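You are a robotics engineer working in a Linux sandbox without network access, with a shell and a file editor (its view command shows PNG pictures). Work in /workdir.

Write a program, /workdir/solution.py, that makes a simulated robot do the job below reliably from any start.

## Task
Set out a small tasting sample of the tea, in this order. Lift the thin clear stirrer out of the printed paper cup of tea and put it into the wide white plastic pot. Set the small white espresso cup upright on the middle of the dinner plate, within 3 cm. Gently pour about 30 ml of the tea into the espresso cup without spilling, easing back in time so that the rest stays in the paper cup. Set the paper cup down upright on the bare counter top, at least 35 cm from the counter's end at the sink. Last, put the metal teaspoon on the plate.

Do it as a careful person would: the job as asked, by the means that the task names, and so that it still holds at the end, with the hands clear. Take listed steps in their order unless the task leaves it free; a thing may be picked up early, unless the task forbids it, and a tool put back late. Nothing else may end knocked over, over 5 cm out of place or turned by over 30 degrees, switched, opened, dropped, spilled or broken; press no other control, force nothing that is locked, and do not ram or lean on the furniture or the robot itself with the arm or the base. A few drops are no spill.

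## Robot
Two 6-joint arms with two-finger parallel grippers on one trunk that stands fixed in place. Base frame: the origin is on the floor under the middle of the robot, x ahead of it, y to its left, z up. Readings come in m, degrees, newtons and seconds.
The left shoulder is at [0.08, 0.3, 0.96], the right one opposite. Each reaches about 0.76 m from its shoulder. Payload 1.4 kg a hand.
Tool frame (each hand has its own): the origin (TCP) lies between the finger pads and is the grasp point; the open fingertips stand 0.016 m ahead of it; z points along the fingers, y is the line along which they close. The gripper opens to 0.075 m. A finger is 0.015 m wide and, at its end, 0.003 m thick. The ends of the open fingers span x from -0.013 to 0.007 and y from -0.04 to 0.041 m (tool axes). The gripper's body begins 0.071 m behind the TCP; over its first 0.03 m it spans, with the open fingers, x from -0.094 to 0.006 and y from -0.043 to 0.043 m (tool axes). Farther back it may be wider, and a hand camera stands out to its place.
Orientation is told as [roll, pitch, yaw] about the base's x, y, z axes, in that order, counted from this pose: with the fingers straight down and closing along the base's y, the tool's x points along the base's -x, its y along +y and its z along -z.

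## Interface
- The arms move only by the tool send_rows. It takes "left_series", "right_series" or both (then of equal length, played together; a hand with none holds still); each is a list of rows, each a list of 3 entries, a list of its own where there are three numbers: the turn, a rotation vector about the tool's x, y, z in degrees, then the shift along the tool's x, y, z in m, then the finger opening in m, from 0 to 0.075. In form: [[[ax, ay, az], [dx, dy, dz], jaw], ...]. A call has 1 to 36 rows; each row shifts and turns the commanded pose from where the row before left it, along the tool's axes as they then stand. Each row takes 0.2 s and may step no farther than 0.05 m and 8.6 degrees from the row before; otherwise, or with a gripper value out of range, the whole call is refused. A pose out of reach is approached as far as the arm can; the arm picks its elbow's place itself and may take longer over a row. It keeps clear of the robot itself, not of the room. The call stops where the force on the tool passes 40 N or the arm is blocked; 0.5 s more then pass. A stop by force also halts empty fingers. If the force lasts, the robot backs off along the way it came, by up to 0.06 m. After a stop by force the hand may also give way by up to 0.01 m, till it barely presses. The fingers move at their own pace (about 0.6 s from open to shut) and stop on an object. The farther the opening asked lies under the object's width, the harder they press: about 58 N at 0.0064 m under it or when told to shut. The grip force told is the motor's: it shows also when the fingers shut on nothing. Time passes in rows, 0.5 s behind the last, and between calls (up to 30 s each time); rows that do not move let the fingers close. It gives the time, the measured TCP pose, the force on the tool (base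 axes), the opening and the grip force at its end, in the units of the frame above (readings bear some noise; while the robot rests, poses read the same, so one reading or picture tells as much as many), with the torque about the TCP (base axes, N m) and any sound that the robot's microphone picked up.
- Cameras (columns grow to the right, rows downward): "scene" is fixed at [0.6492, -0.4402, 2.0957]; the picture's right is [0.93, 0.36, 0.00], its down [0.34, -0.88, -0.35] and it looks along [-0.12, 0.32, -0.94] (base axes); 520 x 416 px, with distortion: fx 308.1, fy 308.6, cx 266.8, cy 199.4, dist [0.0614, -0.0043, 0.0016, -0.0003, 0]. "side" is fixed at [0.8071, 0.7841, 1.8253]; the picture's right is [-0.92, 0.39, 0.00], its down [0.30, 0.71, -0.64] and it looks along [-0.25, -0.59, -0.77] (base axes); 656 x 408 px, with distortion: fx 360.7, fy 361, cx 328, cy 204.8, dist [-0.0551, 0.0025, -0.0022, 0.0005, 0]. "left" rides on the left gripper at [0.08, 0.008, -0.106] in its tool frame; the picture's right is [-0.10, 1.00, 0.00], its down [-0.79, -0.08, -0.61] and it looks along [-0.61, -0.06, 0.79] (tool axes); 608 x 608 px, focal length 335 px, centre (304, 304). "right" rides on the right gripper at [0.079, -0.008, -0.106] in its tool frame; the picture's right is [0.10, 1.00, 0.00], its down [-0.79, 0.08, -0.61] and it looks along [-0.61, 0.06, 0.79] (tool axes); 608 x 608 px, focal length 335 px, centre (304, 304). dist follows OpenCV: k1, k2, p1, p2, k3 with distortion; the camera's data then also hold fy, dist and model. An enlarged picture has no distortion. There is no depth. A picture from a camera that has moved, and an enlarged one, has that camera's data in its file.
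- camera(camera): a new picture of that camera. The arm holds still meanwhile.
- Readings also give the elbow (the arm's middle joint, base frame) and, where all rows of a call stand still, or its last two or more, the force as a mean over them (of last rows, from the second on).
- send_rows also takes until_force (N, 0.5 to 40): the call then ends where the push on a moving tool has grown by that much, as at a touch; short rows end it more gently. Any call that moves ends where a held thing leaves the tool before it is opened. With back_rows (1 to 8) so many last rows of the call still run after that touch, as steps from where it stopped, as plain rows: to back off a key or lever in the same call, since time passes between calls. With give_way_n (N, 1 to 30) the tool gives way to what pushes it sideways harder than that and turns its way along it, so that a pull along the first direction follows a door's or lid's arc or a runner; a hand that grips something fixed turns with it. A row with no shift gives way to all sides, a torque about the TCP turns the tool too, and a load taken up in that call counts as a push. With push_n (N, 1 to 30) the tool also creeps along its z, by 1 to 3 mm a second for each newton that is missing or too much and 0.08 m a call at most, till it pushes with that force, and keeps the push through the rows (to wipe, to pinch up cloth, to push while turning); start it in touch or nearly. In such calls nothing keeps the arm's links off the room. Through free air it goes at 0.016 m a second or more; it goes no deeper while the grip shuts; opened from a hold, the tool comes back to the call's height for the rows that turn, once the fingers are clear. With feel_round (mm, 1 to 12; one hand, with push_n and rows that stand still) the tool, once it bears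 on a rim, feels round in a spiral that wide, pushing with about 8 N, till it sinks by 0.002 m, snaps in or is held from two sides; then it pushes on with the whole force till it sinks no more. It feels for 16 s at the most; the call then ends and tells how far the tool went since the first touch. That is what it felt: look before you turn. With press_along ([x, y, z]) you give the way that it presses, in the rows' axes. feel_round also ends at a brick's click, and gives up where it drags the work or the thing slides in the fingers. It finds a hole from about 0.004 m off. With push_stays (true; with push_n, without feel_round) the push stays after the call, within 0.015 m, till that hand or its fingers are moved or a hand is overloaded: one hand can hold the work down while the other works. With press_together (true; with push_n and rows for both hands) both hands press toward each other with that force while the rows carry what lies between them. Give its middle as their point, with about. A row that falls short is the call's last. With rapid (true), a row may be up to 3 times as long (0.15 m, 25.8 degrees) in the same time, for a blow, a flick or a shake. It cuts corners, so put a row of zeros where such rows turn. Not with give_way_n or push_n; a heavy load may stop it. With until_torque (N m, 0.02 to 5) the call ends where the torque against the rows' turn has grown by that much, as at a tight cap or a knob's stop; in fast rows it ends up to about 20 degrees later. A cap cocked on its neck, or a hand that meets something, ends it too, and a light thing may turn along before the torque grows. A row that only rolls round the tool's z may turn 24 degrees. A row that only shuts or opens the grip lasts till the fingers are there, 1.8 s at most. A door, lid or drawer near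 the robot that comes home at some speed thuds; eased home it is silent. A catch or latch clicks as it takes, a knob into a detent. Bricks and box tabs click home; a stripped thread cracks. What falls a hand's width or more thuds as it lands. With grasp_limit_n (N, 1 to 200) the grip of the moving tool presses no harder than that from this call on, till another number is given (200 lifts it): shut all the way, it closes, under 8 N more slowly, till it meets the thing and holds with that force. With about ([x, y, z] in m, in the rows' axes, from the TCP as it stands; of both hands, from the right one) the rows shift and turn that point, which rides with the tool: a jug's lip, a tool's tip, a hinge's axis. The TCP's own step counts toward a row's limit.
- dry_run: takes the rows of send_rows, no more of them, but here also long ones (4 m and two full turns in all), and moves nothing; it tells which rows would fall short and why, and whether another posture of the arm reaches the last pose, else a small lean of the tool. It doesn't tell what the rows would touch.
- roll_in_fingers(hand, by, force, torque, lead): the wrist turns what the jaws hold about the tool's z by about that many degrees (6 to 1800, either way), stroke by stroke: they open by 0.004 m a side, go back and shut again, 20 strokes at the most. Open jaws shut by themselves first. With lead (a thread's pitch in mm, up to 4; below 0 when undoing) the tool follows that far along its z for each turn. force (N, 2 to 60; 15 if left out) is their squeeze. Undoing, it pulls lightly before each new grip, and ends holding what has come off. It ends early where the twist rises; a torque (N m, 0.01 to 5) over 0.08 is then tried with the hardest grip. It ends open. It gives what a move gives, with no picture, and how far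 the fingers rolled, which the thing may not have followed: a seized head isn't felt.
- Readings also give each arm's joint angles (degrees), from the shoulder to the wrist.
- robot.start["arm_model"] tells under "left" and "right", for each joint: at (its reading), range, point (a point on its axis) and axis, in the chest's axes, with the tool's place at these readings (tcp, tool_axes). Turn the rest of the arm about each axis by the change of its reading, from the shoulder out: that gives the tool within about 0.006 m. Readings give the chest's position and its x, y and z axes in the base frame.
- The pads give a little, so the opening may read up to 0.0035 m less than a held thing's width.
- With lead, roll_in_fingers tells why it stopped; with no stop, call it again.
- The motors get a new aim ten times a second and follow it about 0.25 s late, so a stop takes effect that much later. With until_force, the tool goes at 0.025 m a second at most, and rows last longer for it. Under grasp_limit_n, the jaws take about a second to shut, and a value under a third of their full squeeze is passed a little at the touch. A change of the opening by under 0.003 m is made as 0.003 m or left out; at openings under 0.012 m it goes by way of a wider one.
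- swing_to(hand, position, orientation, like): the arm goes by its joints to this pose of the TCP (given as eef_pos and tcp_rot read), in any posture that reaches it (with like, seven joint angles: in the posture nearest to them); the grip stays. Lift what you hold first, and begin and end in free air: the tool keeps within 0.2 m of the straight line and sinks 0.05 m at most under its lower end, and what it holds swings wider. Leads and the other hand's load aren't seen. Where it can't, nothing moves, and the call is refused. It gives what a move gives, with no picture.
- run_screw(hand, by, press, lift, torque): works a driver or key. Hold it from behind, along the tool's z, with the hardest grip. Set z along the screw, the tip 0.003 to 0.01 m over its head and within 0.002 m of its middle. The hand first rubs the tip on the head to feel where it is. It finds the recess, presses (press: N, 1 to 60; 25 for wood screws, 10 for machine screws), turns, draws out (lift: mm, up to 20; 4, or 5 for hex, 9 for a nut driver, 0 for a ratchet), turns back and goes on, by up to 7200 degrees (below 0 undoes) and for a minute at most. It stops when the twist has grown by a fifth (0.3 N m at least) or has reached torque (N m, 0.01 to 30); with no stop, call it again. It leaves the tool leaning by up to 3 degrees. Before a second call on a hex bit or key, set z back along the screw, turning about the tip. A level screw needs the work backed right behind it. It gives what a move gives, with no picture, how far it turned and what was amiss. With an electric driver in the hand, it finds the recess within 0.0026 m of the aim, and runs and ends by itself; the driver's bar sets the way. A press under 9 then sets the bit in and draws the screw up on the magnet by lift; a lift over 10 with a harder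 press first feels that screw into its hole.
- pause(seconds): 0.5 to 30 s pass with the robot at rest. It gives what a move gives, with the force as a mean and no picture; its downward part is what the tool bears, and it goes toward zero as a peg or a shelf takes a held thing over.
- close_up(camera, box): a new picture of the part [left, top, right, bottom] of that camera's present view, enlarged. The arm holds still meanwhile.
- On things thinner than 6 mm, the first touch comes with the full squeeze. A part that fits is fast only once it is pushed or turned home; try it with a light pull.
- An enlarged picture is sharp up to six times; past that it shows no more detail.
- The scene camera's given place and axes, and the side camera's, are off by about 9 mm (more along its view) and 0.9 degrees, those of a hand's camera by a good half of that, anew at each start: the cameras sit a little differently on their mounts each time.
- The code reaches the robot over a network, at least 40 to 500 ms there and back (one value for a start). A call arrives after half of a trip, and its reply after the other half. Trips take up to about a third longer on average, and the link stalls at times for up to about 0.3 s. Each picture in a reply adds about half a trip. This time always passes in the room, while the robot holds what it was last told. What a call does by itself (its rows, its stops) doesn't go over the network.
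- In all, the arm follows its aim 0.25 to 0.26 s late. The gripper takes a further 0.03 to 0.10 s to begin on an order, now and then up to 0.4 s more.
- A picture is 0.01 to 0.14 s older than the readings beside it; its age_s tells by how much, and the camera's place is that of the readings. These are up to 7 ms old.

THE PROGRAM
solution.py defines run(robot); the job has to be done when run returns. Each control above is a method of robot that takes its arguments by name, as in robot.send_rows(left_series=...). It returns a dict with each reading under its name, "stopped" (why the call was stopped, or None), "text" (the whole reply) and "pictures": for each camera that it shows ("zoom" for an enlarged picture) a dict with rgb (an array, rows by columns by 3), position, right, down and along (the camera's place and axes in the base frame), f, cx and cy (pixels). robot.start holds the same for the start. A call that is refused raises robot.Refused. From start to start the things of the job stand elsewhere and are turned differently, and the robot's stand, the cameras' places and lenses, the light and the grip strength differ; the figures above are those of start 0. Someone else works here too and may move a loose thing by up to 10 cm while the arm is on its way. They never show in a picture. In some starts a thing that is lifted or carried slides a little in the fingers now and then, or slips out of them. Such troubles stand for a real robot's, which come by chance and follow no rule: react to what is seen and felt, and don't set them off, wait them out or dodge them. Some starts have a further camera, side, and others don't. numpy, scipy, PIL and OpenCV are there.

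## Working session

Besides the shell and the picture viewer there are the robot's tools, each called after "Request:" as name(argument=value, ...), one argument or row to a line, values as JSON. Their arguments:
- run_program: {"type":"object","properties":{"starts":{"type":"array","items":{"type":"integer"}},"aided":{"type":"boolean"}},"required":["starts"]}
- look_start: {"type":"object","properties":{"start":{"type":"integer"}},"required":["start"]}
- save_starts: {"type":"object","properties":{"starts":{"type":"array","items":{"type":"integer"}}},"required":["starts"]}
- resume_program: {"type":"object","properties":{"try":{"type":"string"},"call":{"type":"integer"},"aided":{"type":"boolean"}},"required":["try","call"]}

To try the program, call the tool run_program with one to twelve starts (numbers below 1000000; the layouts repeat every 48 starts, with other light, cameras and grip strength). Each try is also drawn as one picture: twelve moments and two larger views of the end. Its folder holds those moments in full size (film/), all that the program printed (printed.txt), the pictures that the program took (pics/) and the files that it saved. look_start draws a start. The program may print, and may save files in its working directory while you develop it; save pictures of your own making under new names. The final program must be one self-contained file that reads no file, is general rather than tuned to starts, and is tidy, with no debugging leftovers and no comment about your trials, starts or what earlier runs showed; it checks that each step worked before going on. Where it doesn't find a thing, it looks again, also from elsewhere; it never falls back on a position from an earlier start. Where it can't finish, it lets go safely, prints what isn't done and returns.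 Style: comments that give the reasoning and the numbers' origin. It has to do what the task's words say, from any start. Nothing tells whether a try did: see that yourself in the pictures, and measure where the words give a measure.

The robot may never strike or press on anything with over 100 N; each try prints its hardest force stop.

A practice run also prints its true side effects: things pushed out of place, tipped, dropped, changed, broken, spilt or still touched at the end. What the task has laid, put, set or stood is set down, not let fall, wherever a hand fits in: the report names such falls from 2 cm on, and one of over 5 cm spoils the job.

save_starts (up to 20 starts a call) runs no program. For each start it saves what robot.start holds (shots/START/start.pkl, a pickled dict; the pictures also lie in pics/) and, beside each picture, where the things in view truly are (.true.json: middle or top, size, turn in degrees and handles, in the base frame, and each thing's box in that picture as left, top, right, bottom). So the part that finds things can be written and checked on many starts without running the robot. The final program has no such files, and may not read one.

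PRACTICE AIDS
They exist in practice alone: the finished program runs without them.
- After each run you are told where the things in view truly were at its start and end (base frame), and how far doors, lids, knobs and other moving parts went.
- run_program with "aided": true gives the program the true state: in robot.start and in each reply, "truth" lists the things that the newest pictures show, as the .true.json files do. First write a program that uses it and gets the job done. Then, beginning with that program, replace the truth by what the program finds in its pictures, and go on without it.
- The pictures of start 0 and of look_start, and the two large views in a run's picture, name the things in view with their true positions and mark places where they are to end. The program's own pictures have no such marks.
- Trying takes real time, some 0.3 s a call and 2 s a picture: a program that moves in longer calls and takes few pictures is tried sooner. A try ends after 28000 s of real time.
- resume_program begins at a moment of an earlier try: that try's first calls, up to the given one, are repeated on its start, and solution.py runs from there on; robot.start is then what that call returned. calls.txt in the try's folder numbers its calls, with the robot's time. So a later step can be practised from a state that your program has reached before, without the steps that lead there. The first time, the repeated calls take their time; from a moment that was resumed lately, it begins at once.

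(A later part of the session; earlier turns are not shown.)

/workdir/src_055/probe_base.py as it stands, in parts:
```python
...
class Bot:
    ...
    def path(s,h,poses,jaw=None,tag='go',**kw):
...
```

View /workdir/pics/m.jpg

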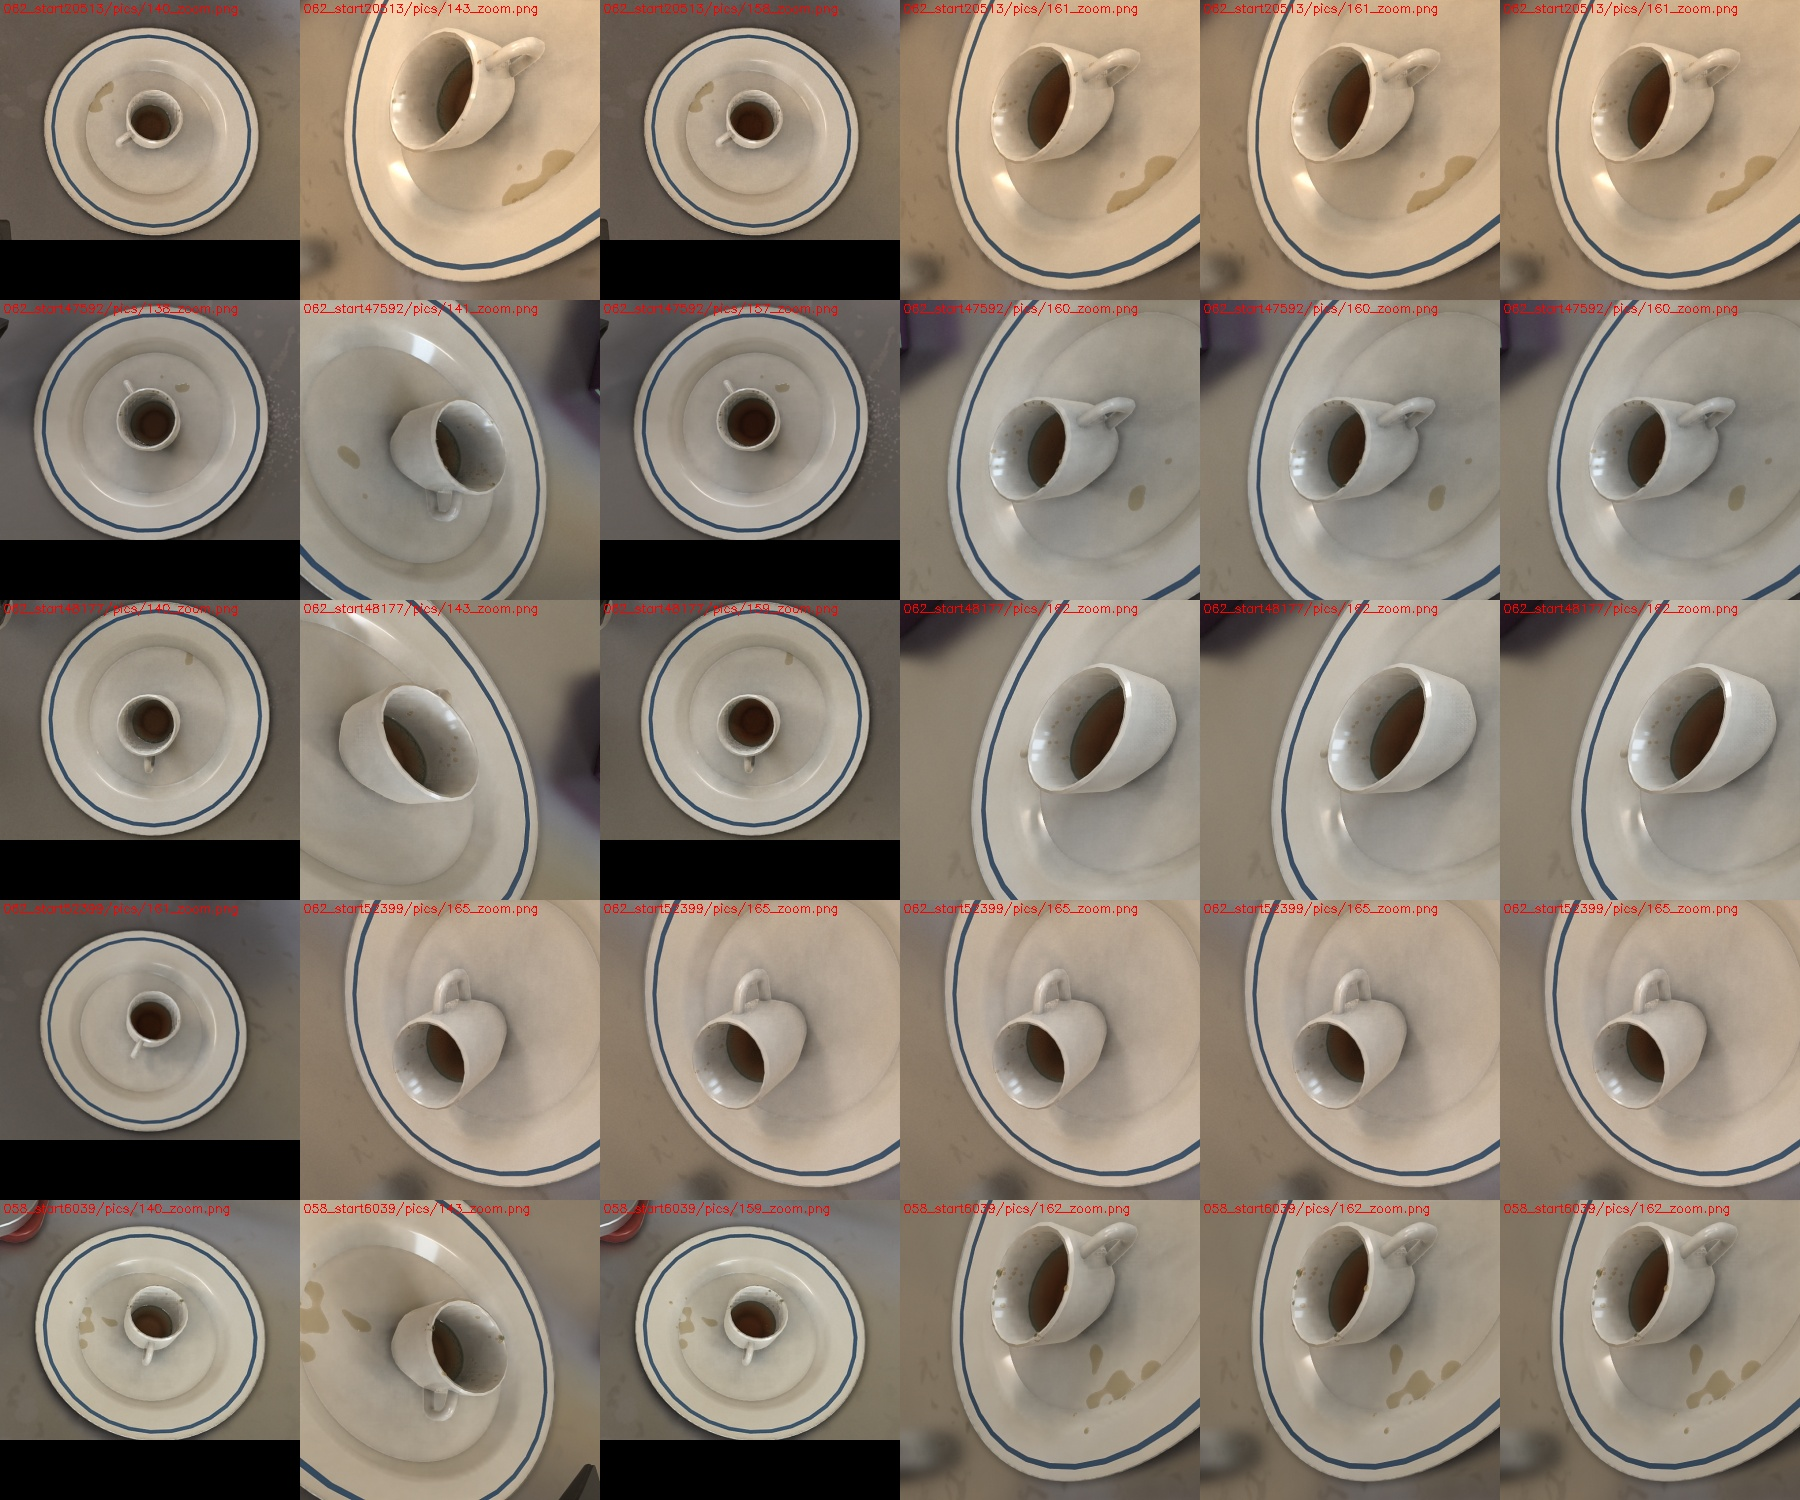

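```bash
cd /workdir && cat > drips.py <<'E'
import sys,glob,os,re,json,cv2,numpy as np
def load(p):
    j=json.load(open(p[:-3]+'json')); return cv2.imread(p),j
def area(p):
    """cm2 of tea-coloured plate in a zoom centred on the plate"""
    im=cv2.imread(p); lab=cv2.GaussianBlur(cv2.cvtColor(im.astype(np.float32)/255,cv2.COLOR_BGR2Lab),(0,0),1.2)
    blue=((lab[...,2]-np.median(lab[...,2]))<-12)&(lab[...,0]<50)
    ys,xs=np.nonzero(blue)
    if len(xs)<200: return None
    pts=np.c_[xs,ys].astype(np.float32)
    for _ in range(4):
        (cx,cy),(a,b),t=cv2.fitEllipse(pts); c,s=np.cos(np.radians(t)),np.sin(np.radians(t))
        def rad(x,y): return np.hypot(((x-cx)*c+(y-cy)*s)/(a/2),(-(x-cx)*s+(y-cy)*c)/(b/2))
        e=abs(rad(pts[:,0],pts[:,1])-1); pts=pts[e<max(0.04,np.percentile(e,75))]
    Y,X=np.mgrid[:im.shape[0],:im.shape[1]]; r=rad(X,Y)
    dark=((lab[...,0]<28)&(r<0.5)).astype(np.uint8)
    cup=cv2.distanceTransform(1-dark,cv2.DIST_L2,3)<0.13*a/2
    m=(r<0.92)&~cup
    b0=cv2.medianBlur(((lab[...,2]+30)*3).clip(0,255).astype(np.uint8),int(a/5)|1)/3.-30
    spot=m&(lab[...,2]-b0>5)
    return spot.sum()*np.pi*10.4**2/(np.pi*a*b/4)
for d in sorted(sum([glob.glob('runs/'+g) for g in sys.argv[1:]],[])):
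    if not os.path.exists(d+'/trace.txt'): continue
    T=open(d+'/trace.txt').read()
    pours=re.findall(r'(\d+) pour \[(.*?)\]',T); tilts=re.findall(r'(\d+) tilt \[(.*?)\]',T)
    if not tilts: continue
    pics=sorted(glob.glob(d+'/pics/*.png')); names=[os.path.basename(p)[4:-4] for p in pics]
    st=[pics[i+1] for i in range(2,len(pics)-3) if names[i-1] in('left','right') and names[i:i+2]==['zoom','zoom'] and names[i+2] in('left','right')]
    samples=[float(x) for x in re.findall(r'map tea [\d.]+ sample ([\d.]+)',T)]; samples=[s for i,s in enumerate(samples) if s and (i==0 or s!=samples[i-1])]
    p=list(map(float,pours[0][1].split())); t=list(map(float,tilts[0][1].split())); n=int(tilts[0][0])
    ts={int(a):float(b) for a,b in re.findall(r'^(\d+) t=([\d.]+)',T,re.M)}
    calls=[l.split() for l in open(d+'/calls.txt') if l[0].isdigit()]
    lat=np.median([float(b[1])-float(a[1]) for a,b in zip(calls,calls[1:]) if a[3]==b[3]=='close_up'])
    print(d[5:].ljust(18),'tea %5.1f onset %4.1f lip %3.0f aim %4.1f got %4.1f'%(p[0],p[1],p[4],t[2],t[3]),'lat %.1f'%lat,'samples',samples[:3],'area',[None if (A:=area(s)) is None else round(A,1) for s in st[:3]])
E
python drips.py '04[7-9]_*' '05[0-9]_*' '061_*' 2>&1 | tail -70; python - <<'E'
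import sys; sys.argv=['x']
exec(open('/workdir/drips.py').read())
for p in ['062_start20513/pics/140','062_start47592/pics/138','062_start48177/pics/140','062_start52399/pics/161','058_start6039/pics/140']: print(p, area('/workdir/runs/'+p+'_zoom.png'))
E
```

```text
049_start288       tea  71.5 onset 57.2 lip -65 aim 63.8 got 63.5 lat 0.5 samples [8.0, 33.9] area [np.float64(0.0), np.float64(0.0)]
049_start291       tea  70.6 onset 57.5 lip -65 aim 64.1 got 63.9 lat 0.3 samples [13.6, 29.3] area [np.float64(0.0), np.float64(0.0)]
049_start292       tea  68.8 onset 58.0 lip  75 aim 64.5 got 64.7 lat 0.2 samples [16.5, 28.2] area [np.float64(0.0), np.float64(0.0), np.float64(0.0)]
049_start295       tea  70.6 onset 57.5 lip  55 aim 64.1 got 64.4 lat 0.6 samples [22.3, 31.6] area [np.float64(0.0), np.float64(0.0)]
049_start300       tea  71.5 onset 57.2 lip  55 aim 63.8 got 63.8 lat 0.6 samples [18.6, 30.1] area [np.float64(0.2), np.float64(0.2)]
049_start307       tea  70.1 onset 57.6 lip -75 aim 64.2 got 64.2 lat 0.2 samples [17.9, 28.6] area [np.float64(0.1), np.float64(0.1)]
049_start316       tea  71.0 onset 57.4 lip  75 aim 63.9 got 63.8 lat 0.3 samples [13.3, 30.5] area [np.float64(0.0), np.float64(0.0)]
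049_start320       tea  71.9 onset 57.1 lip  70 aim 63.7 got 64.1 lat 0.6 samples [20.1, 27.8] area [np.float64(0.0), np.float64(0.0)]
049_start324       tea  70.6 onset 57.5 lip  70 aim 64.1 got 64.3 lat 0.3 samples [19.3, 28.2] area [np.float64(0.0), np.float64(0.0)]
049_start326       tea  72.3 onset 57.0 lip  70 aim 63.6 got 63.9 lat 0.3 samples [20.1, 31.2] area [np.float64(0.0), np.float64(0.4), np.float64(0.4)]
049_start328       tea  71.5 onset 57.2 lip  55 aim 63.8 got 63.9 lat 0.7 samples [19.3, 32.0] area [np.float64(0.0), np.float64(0.0)]
049_start329       tea  70.6 onset 57.5 lip  70 aim 64.1 got 64.2 lat 0.7 samples [20.1, 26.3] area [np.float64(0.0), np.float64(0.0)]
052_start10        tea  71.0 onset 57.4 lip  60 aim 63.9 got 63.9 lat 0.2 samples [14.3, 30.8] area [np.float64(0.0), np.float64(0.0)]
052_start189       tea  70.1 onset 57.6 lip  55 aim 64.2 got 64.1 lat 0.2 samples [16.8, 27.8] area [np.float64(0.0), np.float64(0.0)]
052_start211       tea  71.0 onset 57.4 lip -70 aim 63.9 got 64.1 lat 0.2 samples [11.6, 29.0] area [np.float64(0.0), np.float64(0.0)]
052_start288       tea  71.0 onset 57.4 lip -65 aim 63.9 got 63.9 lat 0.5 samples [12.3, 32.8] area [np.float64(0.0), np.float64(0.0)]
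052_start292       tea  71.0 onset 57.4 lip -75 aim 63.9 got 63.8 lat 0.2 samples [16.8, 29.0] area [np.float64(0.0), np.float64(0.0)]
052_start329       tea  70.6 onset 57.5 lip -70 aim 64.1 got 64.0 lat 0.8 samples [15.7, 33.5] area [np.float64(0.0), np.float64(0.0)]
052_start349       tea  70.6 onset 57.5 lip -60 aim 64.1 got 63.8 lat 0.3 samples [12.9, 24.8, 28.2] area [np.float64(0.0), np.float64(0.0), np.float64(0.0)]
052_start39        tea  69.7 onset 57.7 lip -55 aim 64.3 got 63.8 lat 0.2 samples [11.6, 26.7] area [np.float64(0.0), np.float64(0.0), np.float64(0.0)]
052_start397       tea  70.6 onset 57.5 lip -60 aim 64.1 got 63.9 lat 0.6 samples [13.3, 30.8] area [np.float64(0.2), np.float64(0.2)]
052_start445       tea  71.0 onset 57.4 lip  60 aim 63.9 got 64.0 lat 0.2 samples [13.6, 30.5] area [np.float64(0.0), np.float64(0.0)]
061_start14844     tea  71.0 onset 57.4 lip  55 aim 63.9 got 63.9 lat 0.4 samples [12.9, 33.5] area [np.float64(0.0), np.float64(0.0)]
061_start54845     tea  70.6 onset 57.5 lip -65 aim 64.1 got 64.0 lat 0.6 samples [12.9, 30.5] area [np.float64(0.0), np.float64(0.0)]
062_start20513/pics/140 3.230917934874068
062_start47592/pics/138 0.7160598131255619
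062_start48177/pics/140 0.7775837199480294
062_start52399/pics/161 0.0
058_start6039/pics/140 3.955063385618
```

```bash
cd /workdir && cat > drips2.py <<'E'
import sys
pats=sys.argv[1:]; sys.argv=['x']
exec(open('/workdir/drips.py').read())
rows=[]
for d in sorted(sum([glob.glob('runs/'+g) for g in pats],[])):
    if not os.path.exists(d+'/calls.txt'): continue
    pics=sorted(glob.glob(d+'/pics/*.png')); names=[os.path.basename(p)[4:-4] for p in pics]
    st=[pics[i+1] for i in range(2,len(pics)-3) if names[i-1] in('left','right') and names[i:i+2]==['zoom','zoom'] and names[i+2] in('left','right')]
    calls=[l.split() for l in open(d+'/calls.txt') if l[0].isdigit()]
    if not st: continue
    lat=np.mean([float(b[1])-float(a[1]) for a,b in zip(calls,calls[1:]) if a[3]==b[3]=='close_up' and float(b[1])-float(a[1])<1.2])
    A=[area(s) for s in st[:3]]
    rows.append((max([a or 0 for a in A]),d[5:],lat,A,int(d.split('start')[1])%48))
for m,d,lat,A,lay in sorted(rows,reverse=True)[:22]: print(d.ljust(18),'layout',lay,'lat %.2f'%lat,[None if a is None else round(float(a),1) for a in A])
L=np.array([r[2] for r in rows]); M=np.array([r[0] for r in rows]); print(len(rows))
for lo,hi in[(0,.2),(.2,.3),(.3,.45),(.45,1.2)]:
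    k=(L>=lo)&(L<hi); print(lo,hi,k.sum(),'mean %.2f'%M[k].mean(),'>0.5:',(M[k]>.5).sum())
E
python drips2.py '046_*' '049_*' '050_*' '052_*' '053_*' '058_*' '060_*' '061_*' '062_*'; grep -n "    def go" -A 42 src/c_arm.py
```

```text
050_start349       layout 13 lat 0.28 [8.7, 9.4, 20.0]
058_start6039      layout 39 lat 0.22 [4.0, 3.9]
062_start20513     layout 17 lat 0.28 [3.2, 3.2]
050_start352       layout 16 lat 0.14 [3.1, 3.1]
046_start265       layout 25 lat 0.81 [1.5, 1.5]
062_start48177     layout 33 lat 0.25 [0.1, 0.8, 0.8]
060_start24076     layout 28 lat 0.29 [0.8, 0.8]
046_start271       layout 31 lat 0.39 [0.8, 0.6, 0.6]
062_start47592     layout 24 lat 0.35 [0.7, 0.7]
053_start34779     layout 27 lat 0.74 [0.6, 0.5]
053_start23394     layout 18 lat 0.29 [0.4, 0.4]
049_start326       layout 38 lat 0.32 [0.0, 0.4, 0.4]
050_start350       layout 14 lat 0.35 [0.4, 0.3]
046_start268       layout 28 lat 0.17 [0.3, 0.3]
058_start10357     layout 37 lat 0.24 [0.3, 0.3]
046_start262       layout 22 lat 0.74 [0.2, 0.1]
049_start300       layout 12 lat 0.57 [0.2, 0.2]
052_start397       layout 13 lat 0.56 [0.2, 0.2]
053_start8762      layout 26 lat 0.67 [0.0, 0.2]
049_start307       layout 19 lat 0.25 [0.1, 0.1]
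060_start81638     layout 38 lat 0.50 [0.0, 0.1]
046_start267       layout 27 lat 0.16 [0.0, 0.1]
94
0 0.2 10 mean 0.35 >0.5: 1
0.2 0.3 27 mean 1.10 >0.5: 5
0.3 0.45 25 mean 0.10 >0.5: 2
0.45 1.2 32 mean 0.10 >0.5: 2
240:    def go(self, path, speed, spin, keep_lag=False):
241-        """A move that has to get through."""
242-        stopped = self.follow(path, speed, spin, keep_lag)
243-        if self.load is not None:
244-            if not self.holding():
245-                raise Trouble(f"the {self.load.name} has slipped out of the fingers")
246-            self.firm_up()
247-        if stopped and stopped != "out of reach":
248-            raise Trouble(f"the {self.side} arm was stopped: {stopped}")
249-
250-    def slide(self, goal, speed=0.08, spin=25.0, keep_lag=False):
251-        self.go(straight(self.pose, goal), speed, spin, keep_lag)
252-
253-    def touch_down(self, goal):
254-        """Comes down on the goal and feels for the surface: there the tool stops following its command."""
255-        self.slide(goal, 0.04)
256-        heights = [self.pose[2, 3]]
257-        for _ in range(8):
258-            self.slide(shifted(self.pose, -0.004 * UP), keep_lag=True)
259-            heights.append(self.pose[2, 3])
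260-            # Friction alone can swallow a step or two, so a stall well above the goal has to last,
261-            # unless the tool is pushed up by 6 N, about twice what friction mimics in free air.
262-            steps = 1 if heights[-1] < goal[2, 3] + 0.003 or self.told("contact_force")[2] > 6 else 3
263-            if len(heights) > steps and heights[-1 - steps] - heights[-1] < 0.0015 * steps:
264-                return
265-        raise Trouble(f"the {self.side} hand finds nothing under it")
266-
267-    def settle(self, goal, within=0.002, tries=3):
268-        """Works the command against the joints' friction till the tool is at the goal."""
269-        for _ in range(tries):
270-            if shift_between(self.pose, goal) < within and turn_between(self.pose, goal) < 1.4:
271-                return
272-            self.slide(goal, keep_lag=True)
273-
274-    def set_jaw(self, opening, **options):
275-        self.jaw = float(opening)
276-        self.send(self.command[None], **options)
277-        return self.told("gripper_width")
278-
279-    def holding(self):
280-        """Whether the fingers still feel their load. The robot may report it lost when the grip has
281-        merely slackened, so that is no reason to open them."""
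282-        low, high = self.load.widths
```

```bash
cd /workdir && cat build.py src/y_stop.py; cat src/p7.py; grep -n "    def follow" -A 50 src/c_arm.py | cut -d- -f2- | head -75; python build.py
```

```text
import glob,sys
final=len(sys.argv)>1 and sys.argv[1]=='final'
s=''.join(open(f).read() for f in sorted(glob.glob('src/[a-g]_*.py')))
if final: s=''.join(l for l in s.splitlines(True) if '# DEBUG' not in l)
else: s+=open('src/z_debug.py').read()
open('solution.py','w').write(s); print(len(s.splitlines()),'lines')
_fs = Job.find_stirrer
def fs(s):
    _fs(s)
    if DONE:
        low, high = (s.front - 0.05, s.end - 0.05), (s.plate.place[0] + 0.15, s.end + 0.55)
        ch = s.overhead.fine_chart(low, high, 0.0007)
        cv2.imwrite('chart_drop.png', ch.rgb[:, :, ::-1].astype(np.uint8)); pickle.dump(ch, open('chart_drop.pkl', 'wb'))
        dump(s, 'state_drop.pkl'); raise ValueError('end of test')
Job.find_stirrer = fs

import base64, zlib, io
def puddle(job):
    v = job.plate.view
    a, b = np.meshgrid(*[np.arange(-.105, .105, .001)] * 2)
    P = job.plate.place + np.dstack([a, b, 0 * a]); P[..., 2] = job.plate.surface(P)
    v = v.without(carry(job.espresso.pose, np.vstack([job.espresso.hull, job.espresso.handle[0]])), rim=6)
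    px = v.project(P); lab = sample(v.lab, px); ok = (sample(v.clear, px) > .99) & (np.hypot(a, b) < .103)
    d = lab - np.dstack([cv2.medianBlur(np.clip(lab[..., k] * 2 + 20 * (k > 0), 0, 255).astype(np.uint8), 71) / 2 - 10 * (k > 0) for k in range(3)])
    return (ok & (d[..., 2] > 4.5) & (d[..., 0] < -2)).sum() / 100
def _run(robot):
    init = Cell.__init__
    for blob in STATES:
        job = Unp(io.BytesIO(zlib.decompress(base64.b64decode(blob)))).load()
        if abs(job.readings['time_s'] - robot.start['time_s']) < .3 and np.allclose(job.readings['right_eef_pos'], robot.start['right_eef_pos'], atol=.002): break
    else: raise SystemExit('no state')
    job.robot = robot; d = dict(job.__dict__); Cell.__init__ = lambda *a: None; Job.__init__(job, robot); Cell.__init__ = init; d.pop('steps'); job.__dict__.update(d)
    arm = job.holder(job.cup); held = arm.pose @ arm.grip
    toward = bearing(held[:3, 2]); lip = bearing(held[:3, :3].T @ -UP)
    tilts = np.linspace(tilt_of(held), 0, 6)[1:]
    arm.go(np.concatenate([arm.pose[None], job.pouring(tilts, toward, lip, HIGH) @ np.linalg.inv(arm.grip)]), .08, 25)
    for k in range(STAGES):
        job.pour(); job.survey()
        print([l for l in LINES if ' tilt [' in l][-1], 'sample %.1f puddle %.1f cm2' % (job.sample, puddle(job)))
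        if job.sample > 26: break
208:    def follow(self, path, speed, spin, keep_lag):
        """Runs along a path that begins at the tool, easing in and out, at up to m/s and degrees/s."""
        path = self.to_readings(path)
        spins = rotvec_of(np.swapaxes(path[:-1, :3, :3], 1, 2) @ path[1:, :3, :3])
        moves = np.diff(path[:, :3, 3], axis=0)
        joint_moves = np.abs(np.diff(self.inverse(path)[0], axis=0)).max(1)
        seconds = np.maximum.reduce([np.linalg.norm(moves, axis=1) / speed, joint_moves / 45,
                                     np.degrees(np.linalg.norm(spins, axis=1)) / spin]) + 1e-6
        clock = np.r_[0, np.cumsum(seconds)]
        count = int(np.ceil(clock[-1] / 0.2)) + 2   # a row takes 0.2 s; the first and last two are slower
        pace = np.minimum(np.minimum(np.arange(1, count + 1), np.arange(count, 0, -1)) / 3, 1)
        pace = np.minimum(pace * max(1, clock[-1] / 0.2 / pace.sum()), 1)
        at = np.interp(np.cumsum(pace) / pace.sum() * clock[-1], clock, np.arange(len(path)))
        k = np.minimum(at.astype(int), len(moves) - 1)
        part = (at - k)[:, None]
        poses = rigid(path[k, :3, :3] @ turn(part * spins[k]), path[k, :3, 3] + part * moves[k])
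        return self.send(self.leading(poses, keep_lag))

    def leading(self, poses, keep_lag):
        """Commands that bring the soft joints to these readings: each runs ahead of its joint,
        the way that it turns. A lag beyond the usual fades out, unless it is to be kept."""
        joints = self.inverse(np.concatenate([self.reading()[None], poses]))[0]
        lead, commands = self.inverse(self.command)[0] - joints[0], [self.command]
        excess = np.array([np.minimum(lead - LEAD[0], 0), np.maximum(lead - LEAD[1], 0)])
        for aim, step, left in zip(joints[1:], np.diff(joints, axis=0), np.linspace(1, keep_lag, len(joints))[1:]):
            lead = np.clip(lead + 4 * step, *(LEAD + left * excess))
            command = self.forward(np.clip(aim + lead, *self.limits.T))
            # A row may step 0.05 m and 8.6 degrees.
            rows = max(shift_between(command, commands[-1]) / 0.049, turn_between(command, commands[-1]) / 8.5)
            commands.extend(straight(commands[-1], command, int(rows) + 2)[1:])
        return np.array(commands[1:])

    def go(self, path, speed, spin, keep_lag=False):
        """A move that has to get through."""
        stopped = self.follow(path, speed, spin, keep_lag)
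        if self.load is not None:
            if not self.holding():
                raise Trouble(f"the {self.load.name} has slipped out of the fingers")
            self.firm_up()
        if stopped and stopped != "out of reach":
            raise Trouble(f"the {self.side} arm was stopped: {stopped}")

    def slide(self, goal, speed=0.08, spin=25.0, keep_lag=False):
        self.go(straight(self.pose, goal), speed, spin, keep_lag)

    def touch_down(self, goal):
        """Comes down on the goal and feels for the surface: there the tool stops following its command."""
        self.slide(goal, 0.04)
        heights = [self.pose[2, 3]]
        for _ in range(8):
            self.slide(shifted(self.pose, -0.004 * UP), keep_lag=True)
2135 lines
```

Request:
run_program(
  starts=[20513,6039,352],
)

```text
start 20513: the program ran to its end; ended at 290 s after 203 calls; force stops 0; side effects: none; picture: runs/063_start20513/film.png
truly, at the start (base frame, m): drink stirrer middle [0.559, -0.505, 0.907], turned -92.0 degrees; deli pot middle [0.585, -0.599, 0.881], turned -90.0 degrees; espresso cup middle [0.45, -0.289, 0.878], turned 175.0 degrees; dinner plate middle [0.643, -0.212, 0.862], turned -91.0 degrees; paper cup middle [0.55, -0.498, 0.894], turned -90.0 degrees; cooled counter top top [0.71, 0.55, 0.85], turned -90.0 degrees; teaspoon middle [0.409, -0.571, 0.857], turned 123.0 degrees; ham pack middle [0.43, 0.15, 0.855], turned -90.0 degrees; cooled counter defrost button middle [0.322, -0.541, 0.678], slid to -0.0 (shut 0.0, open 0.004); mince portion middle [0.66, 0.27, 0.889], turned 56.0 degrees; cooled counter standby button middle [0.322, -0.541, 0.663], slid to -0.0 (shut 0.0, open 0.004); mince portion middle [0.66, 0.37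, 0.889], turned 67.0 degrees; mince portion middle [0.66, 0.47, 0.889], turned -174.0 degrees; prep board middle [0.71, 0.37, 0.859], turned -88.0 degrees; mince portion middle [0.76, 0.37, 0.889], turned -101.0 degrees; mince portion middle [0.76, 0.47, 0.889], turned 175.0 degrees
truly, at the end (base frame, m): drink stirrer middle [0.585, -0.612, 0.89], turned 178.0 degrees; deli pot middle [0.585, -0.599, 0.881], turned -90.0 degrees; espresso cup middle [0.635, -0.21, 0.883], turned -178.0 degrees; dinner plate middle [0.643, -0.212, 0.862], turned -91.0 degrees; paper cup middle [0.467, -0.06, 0.894], turned -35.0 degrees; cooled counter top top [0.71, 0.55, 0.85], turned -90.0 degrees; teaspoon middle [0.637, -0.286, 0.875], turned -177.0 degrees
truly, parts that move: cooled counter defrost button slides from 0 (shut) to 4 (open) mm: -0 at the start, -0 to -0 on the way, -0 at the end; cooled counter standby button slides from 0 (shut) to 4 (open) mm: -0 at the start, -0 to -0 on the way, -0 at the end; burger press ram slides from 0 (shut) to 97 (open) mm: -0 at the start, -0 to -0 on the way, -0 at the end; burger press lever turns from 0 (shut) to 92 (open) degrees: -0 at the start, -0 to -0 on the way, -0 at the end; condenser panel turns from 0 (shut) to 95 (open) degrees: 0 at the start, 0 to 0 on the way, 0 at the end
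While trying to set the espresso cup on the plate: the espresso cup is no longer where it was.
All done; the sample reads 28 ml.

start 6039: the program ran to its end; ended at 277 s after 195 calls; force stops 0; side effects: none; picture: runs/063_start6039/film.png
truly, at the start (base frame, m): drink stirrer middle [0.559, -0.505, 0.907], turned -92.0 degrees; deli pot middle [0.512, -0.626, 0.881], turned 67.0 degrees; espresso cup middle [0.439, -0.245, 0.878], turned 175.0 degrees; dinner plate middle [0.683, -0.2, 0.862], turned 137.0 degrees; paper cup middle [0.55, -0.498, 0.894], turned -90.0 degrees; cooled counter top top [0.71, 0.55, 0.85], turned -90.0 degrees; teaspoon middle [0.35, -0.593, 0.857], turned -125.0 degrees; ham pack middle [0.43, 0.15, 0.855], turned -90.0 degrees; cooled counter defrost button middle [0.322, -0.541, 0.678], slid to -0.0 (shut 0.0, open 0.004); cooled counter standby button middle [0.322, -0.541, 0.663], slid to -0.0 (shut 0.0, open 0.004); mince portion middle [0.66, 0.27, 0.889], turned 56.0 degrees; mince portion middle [0.66, 0.37, 0.889], turned 67.0 degrees; mince portion middle [0.66, 0.47, 0.889], turned -174.0 degrees; prep board middle [0.71, 0.37, 0.859], turned -88.0 degrees; mince portion middle [0.76, 0.37, 0.889], turned -101.0 degrees; mince portion middle [0.76, 0.47, 0.889], turned 175.0 degrees
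truly, at the end (base frame, m): drink stirrer middle [0.574, -0.614, 0.891], turned -2.0 degrees; deli pot middle [0.577, -0.6, 0.881], turned 68.0 degrees; espresso cup middle [0.676, -0.199, 0.883], turned -177.0 degrees; dinner plate middle [0.683, -0.2, 0.862], turned 137.0 degrees; paper cup middle [0.618, 0.039, 0.894], turned -37.0 degrees; cooled counter top top [0.71, 0.55, 0.85], turned -90.0 degrees; teaspoon middle [0.682, -0.265, 0.87], turned -29.0 degrees
truly, parts that move: cooled counter defrost button slides from 0 (shut) to 4 (open) mm: -0 at the start, -0 to -0 on the way, -0 at the end; cooled counter standby button slides from 0 (shut) to 4 (open) mm: -0 at the start, -0 to -0 on the way, -0 at the end; burger press ram slides from 0 (shut) to 97 (open) mm: -0 at the start, -0 to -0 on the way, -0 at the end; burger press lever turns from 0 (shut) to 92 (open) degrees: -0 at the start, -0 to -0 on the way, -0 at the end; condenser panel turns from 0 (shut) to 95 (open) degrees: 0 at the start, 0 to 0 on the way, 0 at the end
While trying to put the stirrer into the pot: the plastic pot is no longer where it was.
All done; the sample reads 30 ml.

start 352: the program ran to its end; ended at 256 s after 181 calls; force stops 0; side effects: none; picture: runs/063_start352/film.png
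truly, at the start (base frame, m): drink stirrer middle [0.559, -0.605, 0.907], turned -92.0 degrees; deli pot middle [0.663, -0.683, 0.881], turned 168.0 degrees; espresso cup middle [0.377, -0.465, 0.878], turned 83.0 degrees; dinner plate middle [0.709, -0.314, 0.862], turned 8.0 degrees; paper cup middle [0.55, -0.598, 0.894], turned -90.0 degrees; cooled counter top top [0.71, 0.45, 0.85], turned -90.0 degrees; teaspoon middle [0.393, -0.622, 0.857], turned 83.0 degrees; cooled counter defrost button middle [0.322, -0.641, 0.678], slid to -0.0 (shut 0.0, open 0.004); cooled counter standby button middle [0.322, -0.641, 0.663], slid to -0.0 (shut 0.0, open 0.004); ham pack middle [0.43, 0.05, 0.855], turned -90.0 degrees; mince portion middle [0.66, 0.27, 0.889], turned 67.0 degrees; mince portion middle [0.66, 0.37, 0.889], turned -174.0 degrees; mince portion middle [0.66, 0.17, 0.889], turned 56.0 degrees; prep board middle [0.71, 0.27, 0.859], turned -88.0 degrees; mince portion middle [0.76, 0.27, 0.889], turned -101.0 degrees; mince portion middle [0.76, 0.37, 0.889], turned 175.0 degrees
truly, at the end (base frame, m): drink stirrer middle [0.67, -0.671, 0.89], turned -24.0 degrees; deli pot middle [0.663, -0.683, 0.881], turned 168.0 degrees; espresso cup middle [0.702, -0.31, 0.883], turned 163.0 degrees; dinner plate middle [0.709, -0.314, 0.862], turned 8.0 degrees; paper cup middle [0.569, -0.147, 0.894], turned -43.0 degrees; cooled counter top top [0.71, 0.45, 0.85], turned -90.0 degrees; teaspoon middle [0.691, -0.378, 0.874], turned 163.0 degrees; cooled counter defrost button middle [0.322, -0.641, 0.678], slid to -0.0 (shut 0.0, open 0.004); cooled counter standby button middle [0.322, -0.641, 0.663], slid to -0.0 (shut 0.0, open 0.004)
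truly, parts that move: cooled counter defrost button slides from 0 (shut) to 4 (open) mm: -0 at the start, -0 to -0 on the way, -0 at the end; cooled counter standby button slides from 0 (shut) to 4 (open) mm: -0 at the start, -0 to -0 on the way, -0 at the end; burger press ram slides from 0 (shut) to 97 (open) mm: -0 at the start, -0 to -0 on the way, -0 at the end; burger press lever turns from 0 (shut) to 92 (open) degrees: -0 at the start, -0 to -0 on the way, -0 at the end; condenser panel turns from 0 (shut) to 95 (open) degrees: 0 at the start, 0 to 0 on the way, 0 at the end
All done; the sample reads 29 ml.
```

```bash
cd /workdir && cp final_060.py solution.py; python drips.py '063_*'; for d in runs/063_*; do echo $d; grep -B4 -A3 " tilt \[" $d/trace.txt | cut -c1-170 | head -8; ls $d/state*; done
```

```text
063_start20513     tea  72.3 onset 57.0 lip -55 aim 63.6 got 63.7 lat 0.2 samples [12.6, 28.2] area [np.float64(0.0), np.float64(0.0)]
063_start352       tea  71.5 onset 57.2 lip -60 aim 63.8 got 63.5 lat 0.1 samples [10.4, 28.6] area [np.float64(0.0), np.float64(0.0)]
063_start6039      tea  70.1 onset 57.6 lip -55 aim 64.2 got 64.3 lat 0.2 samples [13.6, 29.7] area [np.float64(1.4), np.float64(1.8)]
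runs/063_start20513
  135 grip paper cup [0.83 0.87 0.82 0.69] [-0.   0.2 -0. ] [-0.1 -0.2  0. ]
  135 sight dinner plate ok {'dinner': 0.98, 'espresso': 0.79} z 0.9 change [-0.1 -1.5  0.5] [-0.2 -0.2 -0.1] off [12.  5.  8.]
136 t=169.2 r 5 [ 0.6391 -0.1645  0.9496] [40.7, -15.9, -42.9] F [-7.7, -0.1, -1.6] w 0.0583 13.8 
137 t=171.4 r 8 [ 0.6403 -0.1676  0.9568] [46.2, -5.1, -44.7] F [-0.7, 1.3, 1.4] w 0.0583 13.4 
  137 tilt [16.5   2.2  63.59 63.71]
138 t=173.4 r 7 [ 0.639  -0.1638  0.9551] [38.8, -20.8, -41.9] F [9.1, 0.7, 0.9] w 0.058 13.4 
139 t=177.3 r 16 [ 0.6207 -0.1205  0.9466] [-0.9, -58.3, -12.0] F [0.2, -0.1, 1.0] w 0.058 13.5 
140 t=180.6 r 13 [ 0.4307 -0.2837  0.963 ] [0.7, -59.6, -28.7] F [2.9, 2.3, 0.7] w 0.058 13.1 
runs/063_start20513/state_038.pkl
runs/063_start20513/state_068.pkl
runs/063_start20513/state_089.pkl
runs/063_start20513/state_117.pkl
runs/063_start20513/state_147.pkl
runs/063_start20513/state_162.pkl
runs/063_start20513/state_177.pkl
runs/063_start20513/state_203.pkl
runs/063_start352
  111 grip paper cup [0.84 0.78 0.71 0.66] [ 0.1 -0.1 -0.1] [-0.1  0.1  0.1]
  111 sight dinner plate ok {'dinner': 0.99, 'espresso': 0.8} z 1.0 change [-1.2 -2.6 -0.2] [-0.2  0.  -0.1] off [ -1.   1. -12.]
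112 t=132.0 r 5 [ 0.7025 -0.266   0.954 ] [50.3, -25.3, -55.5] F [-6.8, 0.4, -0.9] w 0.0577 14.3 
113 t=134.1 r 8 [ 0.7042 -0.2677  0.9542] [55.6, -15.4, -56.4] F [-5.4, 0.8, 0.2] w 0.0577 14.1 
  113 tilt [16.5   2.2  63.82 63.54]
114 t=136.3 r 7 [ 0.7015 -0.2641  0.9506] [46.5, -29.7, -54.2] F [-3.2, -0.6, -2.6] w 0.0577 13.5 
115 t=139.9 r 15 [ 0.6965 -0.2181  0.9457] [1.9, -65.3, -22.7] F [-2.4, -1.0, 0.3] w 0.0577 14.2 
116 t=144.4 r 19 [ 0.491  -0.396   0.9557] [2.5, -65.4, -43.0] F [-4.5, 0.5, -1.0] w 0.0577 13.7 
runs/063_start352/state_038.pkl
runs/063_start352/state_066.pkl
runs/063_start352/state_093.pkl
runs/063_start352/state_123.pkl
runs/063_start352/state_138.pkl
runs/063_start352/state_153.pkl
runs/063_start352/state_181.pkl
runs/063_start6039
  121 grip paper cup [0.83 0.82 0.8  0.66] [-0.  0. -0.] [-0.2 -0.   0.2]
  121 sight dinner plate ok {'dinner': 0.98, 'espresso': 0.78} z 1.0 change [-0.7 -2.   0.2] [-0.2 -0.1 -0.1] off [  6.  -2. -12.]
122 t=149.3 r 5 [ 0.6745 -0.1529  0.9482] [46.5, -19.5, -51.6] F [1.0, 0.6, 0.7] w 0.0578 12.6 
123 t=151.4 r 8 [ 0.6765 -0.1564  0.9573] [51.6, -9.4, -52.1] F [-5.1, 0.4, -0.5] w 0.0577 12.6 
  123 tilt [16.5   2.2  64.18 64.26]
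124 t=153.4 r 7 [ 0.6725 -0.1535  0.952 ] [43.6, -24.5, -50.9] F [3.4, 0.4, -1.2] w 0.0577 12.3 
125 t=157.1 r 15 [ 0.6607 -0.1083  0.9434] [7.1, -63.4, -26.2] F [-2.2, -2.0, -0.3] w 0.0577 11.7 
126 t=160.6 r 14 [ 0.4009 -0.0359  0.9584] [10.3, -63.6, -9.2] F [3.7, 4.5, 0.4] w 0.0577 11.6 
runs/063_start6039/state_033.pkl
runs/063_start6039/state_059.pkl
runs/063_start6039/state_075.pkl
runs/063_start6039/state_103.pkl
runs/063_start6039/state_133.pkl
runs/063_start6039/state_148.pkl
runs/063_start6039/state_165.pkl
runs/063_start6039/state_195.pkl
```

```bash
cd /workdir && cat mk7.py; echo ----; cat mkstate.py; echo ----; sed -n '/ pour \[/,/ tilt \[/p' runs/063_start6039/trace.txt | head -14 | cut -c1-170; sed -n '117,127p' runs/063_start6039/calls.txt; python - <<'E'
import pickle,numpy as np
np.set_printoptions(suppress=True,precision=1,linewidth=200)
E
```

```text
import sys,os,glob,base64,zlib,re
os.system('python build.py >/dev/null')
s=open('solution.py').read()
kw=dict(STAGES=2); kw.update(eval('dict(%s)'%sys.argv[1]))
s+='\nSTATES=%r\n'%[base64.b64encode(zlib.compress(open(f,'rb').read())).decode() for f in glob.glob('rp/0*.pkl')]+''.join('%s=%r\n'%kv for kv in kw.items())+open('src/p7.py').read()
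open('solution.py','w').write(s); print(len(s))
----
"""replays a dev run with its own program to a call and keeps a light state"""
import sys,os,pickle,cv2,numpy as np,tools,lg,importlib.util,types
run,stop=sys.argv[1],int(sys.argv[2])
spec=importlib.util.spec_from_file_location('solution',f'runs/{run}/solution.py'); S=importlib.util.module_from_spec(spec); sys.modules['solution']=S; spec.loader.exec_module(S)
L=lg.log(run); start=int(run.split('start')[1])
class Stop(BaseException): pass
class R:
    class Refused(Exception): pass
    def __init__(s): s.start=tools.load(start); s.n=0
    def __getattr__(s,name):
        def f(**kw):
            if s.n>=stop: save(); os._exit(0)
            e=L[s.n]; assert e[0]==name,(s.n,e[0],name); s.n+=1
            r=dict(e[2])
            if name=='send_rows': r={**e[3],**r}
            if 'pictures' in r: r['pictures']={k:{**p,'rgb':cv2.imdecode(p['rgb'],1)} for k,p in r['pictures'].items()}
            return r
        return f
def save():
    job.robot=job.steps=None; job.readings={k:v for k,v in job.readings.items() if k!='pictures'}
    for t in (job.plate,job.pot,job.cup,job.espresso,job.spoon): t.view=None
    l=job.overhead.lens; l.rgb=l.lab=l.clear=None
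    pickle.dump(job,open(f'/workdir/rp/{run}.pkl','wb')); sys.stdout.write('\n'.join(S.LINES[-2:])+'\n'); sys.stdout.flush()
rb=R(); job=S.Job(rb); os.makedirs(f'/workdir/rp/{run}',exist_ok=True); os.chdir(f'/workdir/rp/{run}')
job.work()
----
  117 pour [ 70.12  57.6   65.72 285.   -55.     0.47  33.64 635.92   2.95]
118 t=142.5 r 27 [ 0.6615 -0.1091  0.9454] [7.8, -63.2, -26.5] F [-8.6, -3.7, -2.2] w 0.0577 12.3 
  119 grip paper cup [0.83 0.82 0.87 0.61] [ 0.  -0.   0.1] [ 0.   0.3 -0.3]
  119 sight dinner plate ok {'dinner': 0.86, 'espresso': 0.74} z 1.2 change [ 1.6 -0.3 -2.8] [0.2 0.2 0. ] off [ 10.  -3. -13.]
120 t=147.3 r 19 [ 0.6722 -0.1539  0.9628] [45.0, -23.6, -51.8] F [-12.3, -0.9, -2.6] w 0.0578 12.5 
  121 grip paper cup [0.83 0.82 0.8  0.66] [-0.  0. -0.] [-0.2 -0.   0.2]
  121 sight dinner plate ok {'dinner': 0.98, 'espresso': 0.78} z 1.0 change [-0.7 -2.   0.2] [-0.2 -0.1 -0.1] off [  6.  -2. -12.]
122 t=149.3 r 5 [ 0.6745 -0.1529  0.9482] [46.5, -19.5, -51.6] F [1.0, 0.6, 0.7] w 0.0578 12.6 
123 t=151.4 r 8 [ 0.6765 -0.1564  0.9573] [51.6, -9.4, -52.1] F [-5.1, 0.4, -0.5] w 0.0577 12.6 
  123 tilt [16.5   2.2  64.18 64.26]
  132 pour [ 70.12  61.21  65.72 285.   -55.     0.47  33.51 635.92   2.75]
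133 t=178.0 r 14 [ 0.6625 -0.1085  0.9463] [7.9, -63.5, -26.7] F [-5.8, -2.9, -2.0] w 0.0577 11.7 
  134 grip paper cup [0.81 0.81 0.89 0.6 ] [-0.  -0.   0.1] [ 0.1  0.  -0.4]
  134 sight dinner plate ok {'dinner': 0.83, 'espresso': 0.78} z 0.6 change [ 0.9  1.6 -0.4] [ 0.1 -0.   0.1] off [ 10.  -3. -13.]
117 136.2 s send_rows
118 136.3 s camera
119 142.5 s send_rows
120 142.6 s camera
121 147.3 s send_rows
122 147.5 s camera
123 149.3 s send_rows
124 151.4 s send_rows
125 153.4 s send_rows
126 157.1 s send_rows
127 160.6 s send_rows
```

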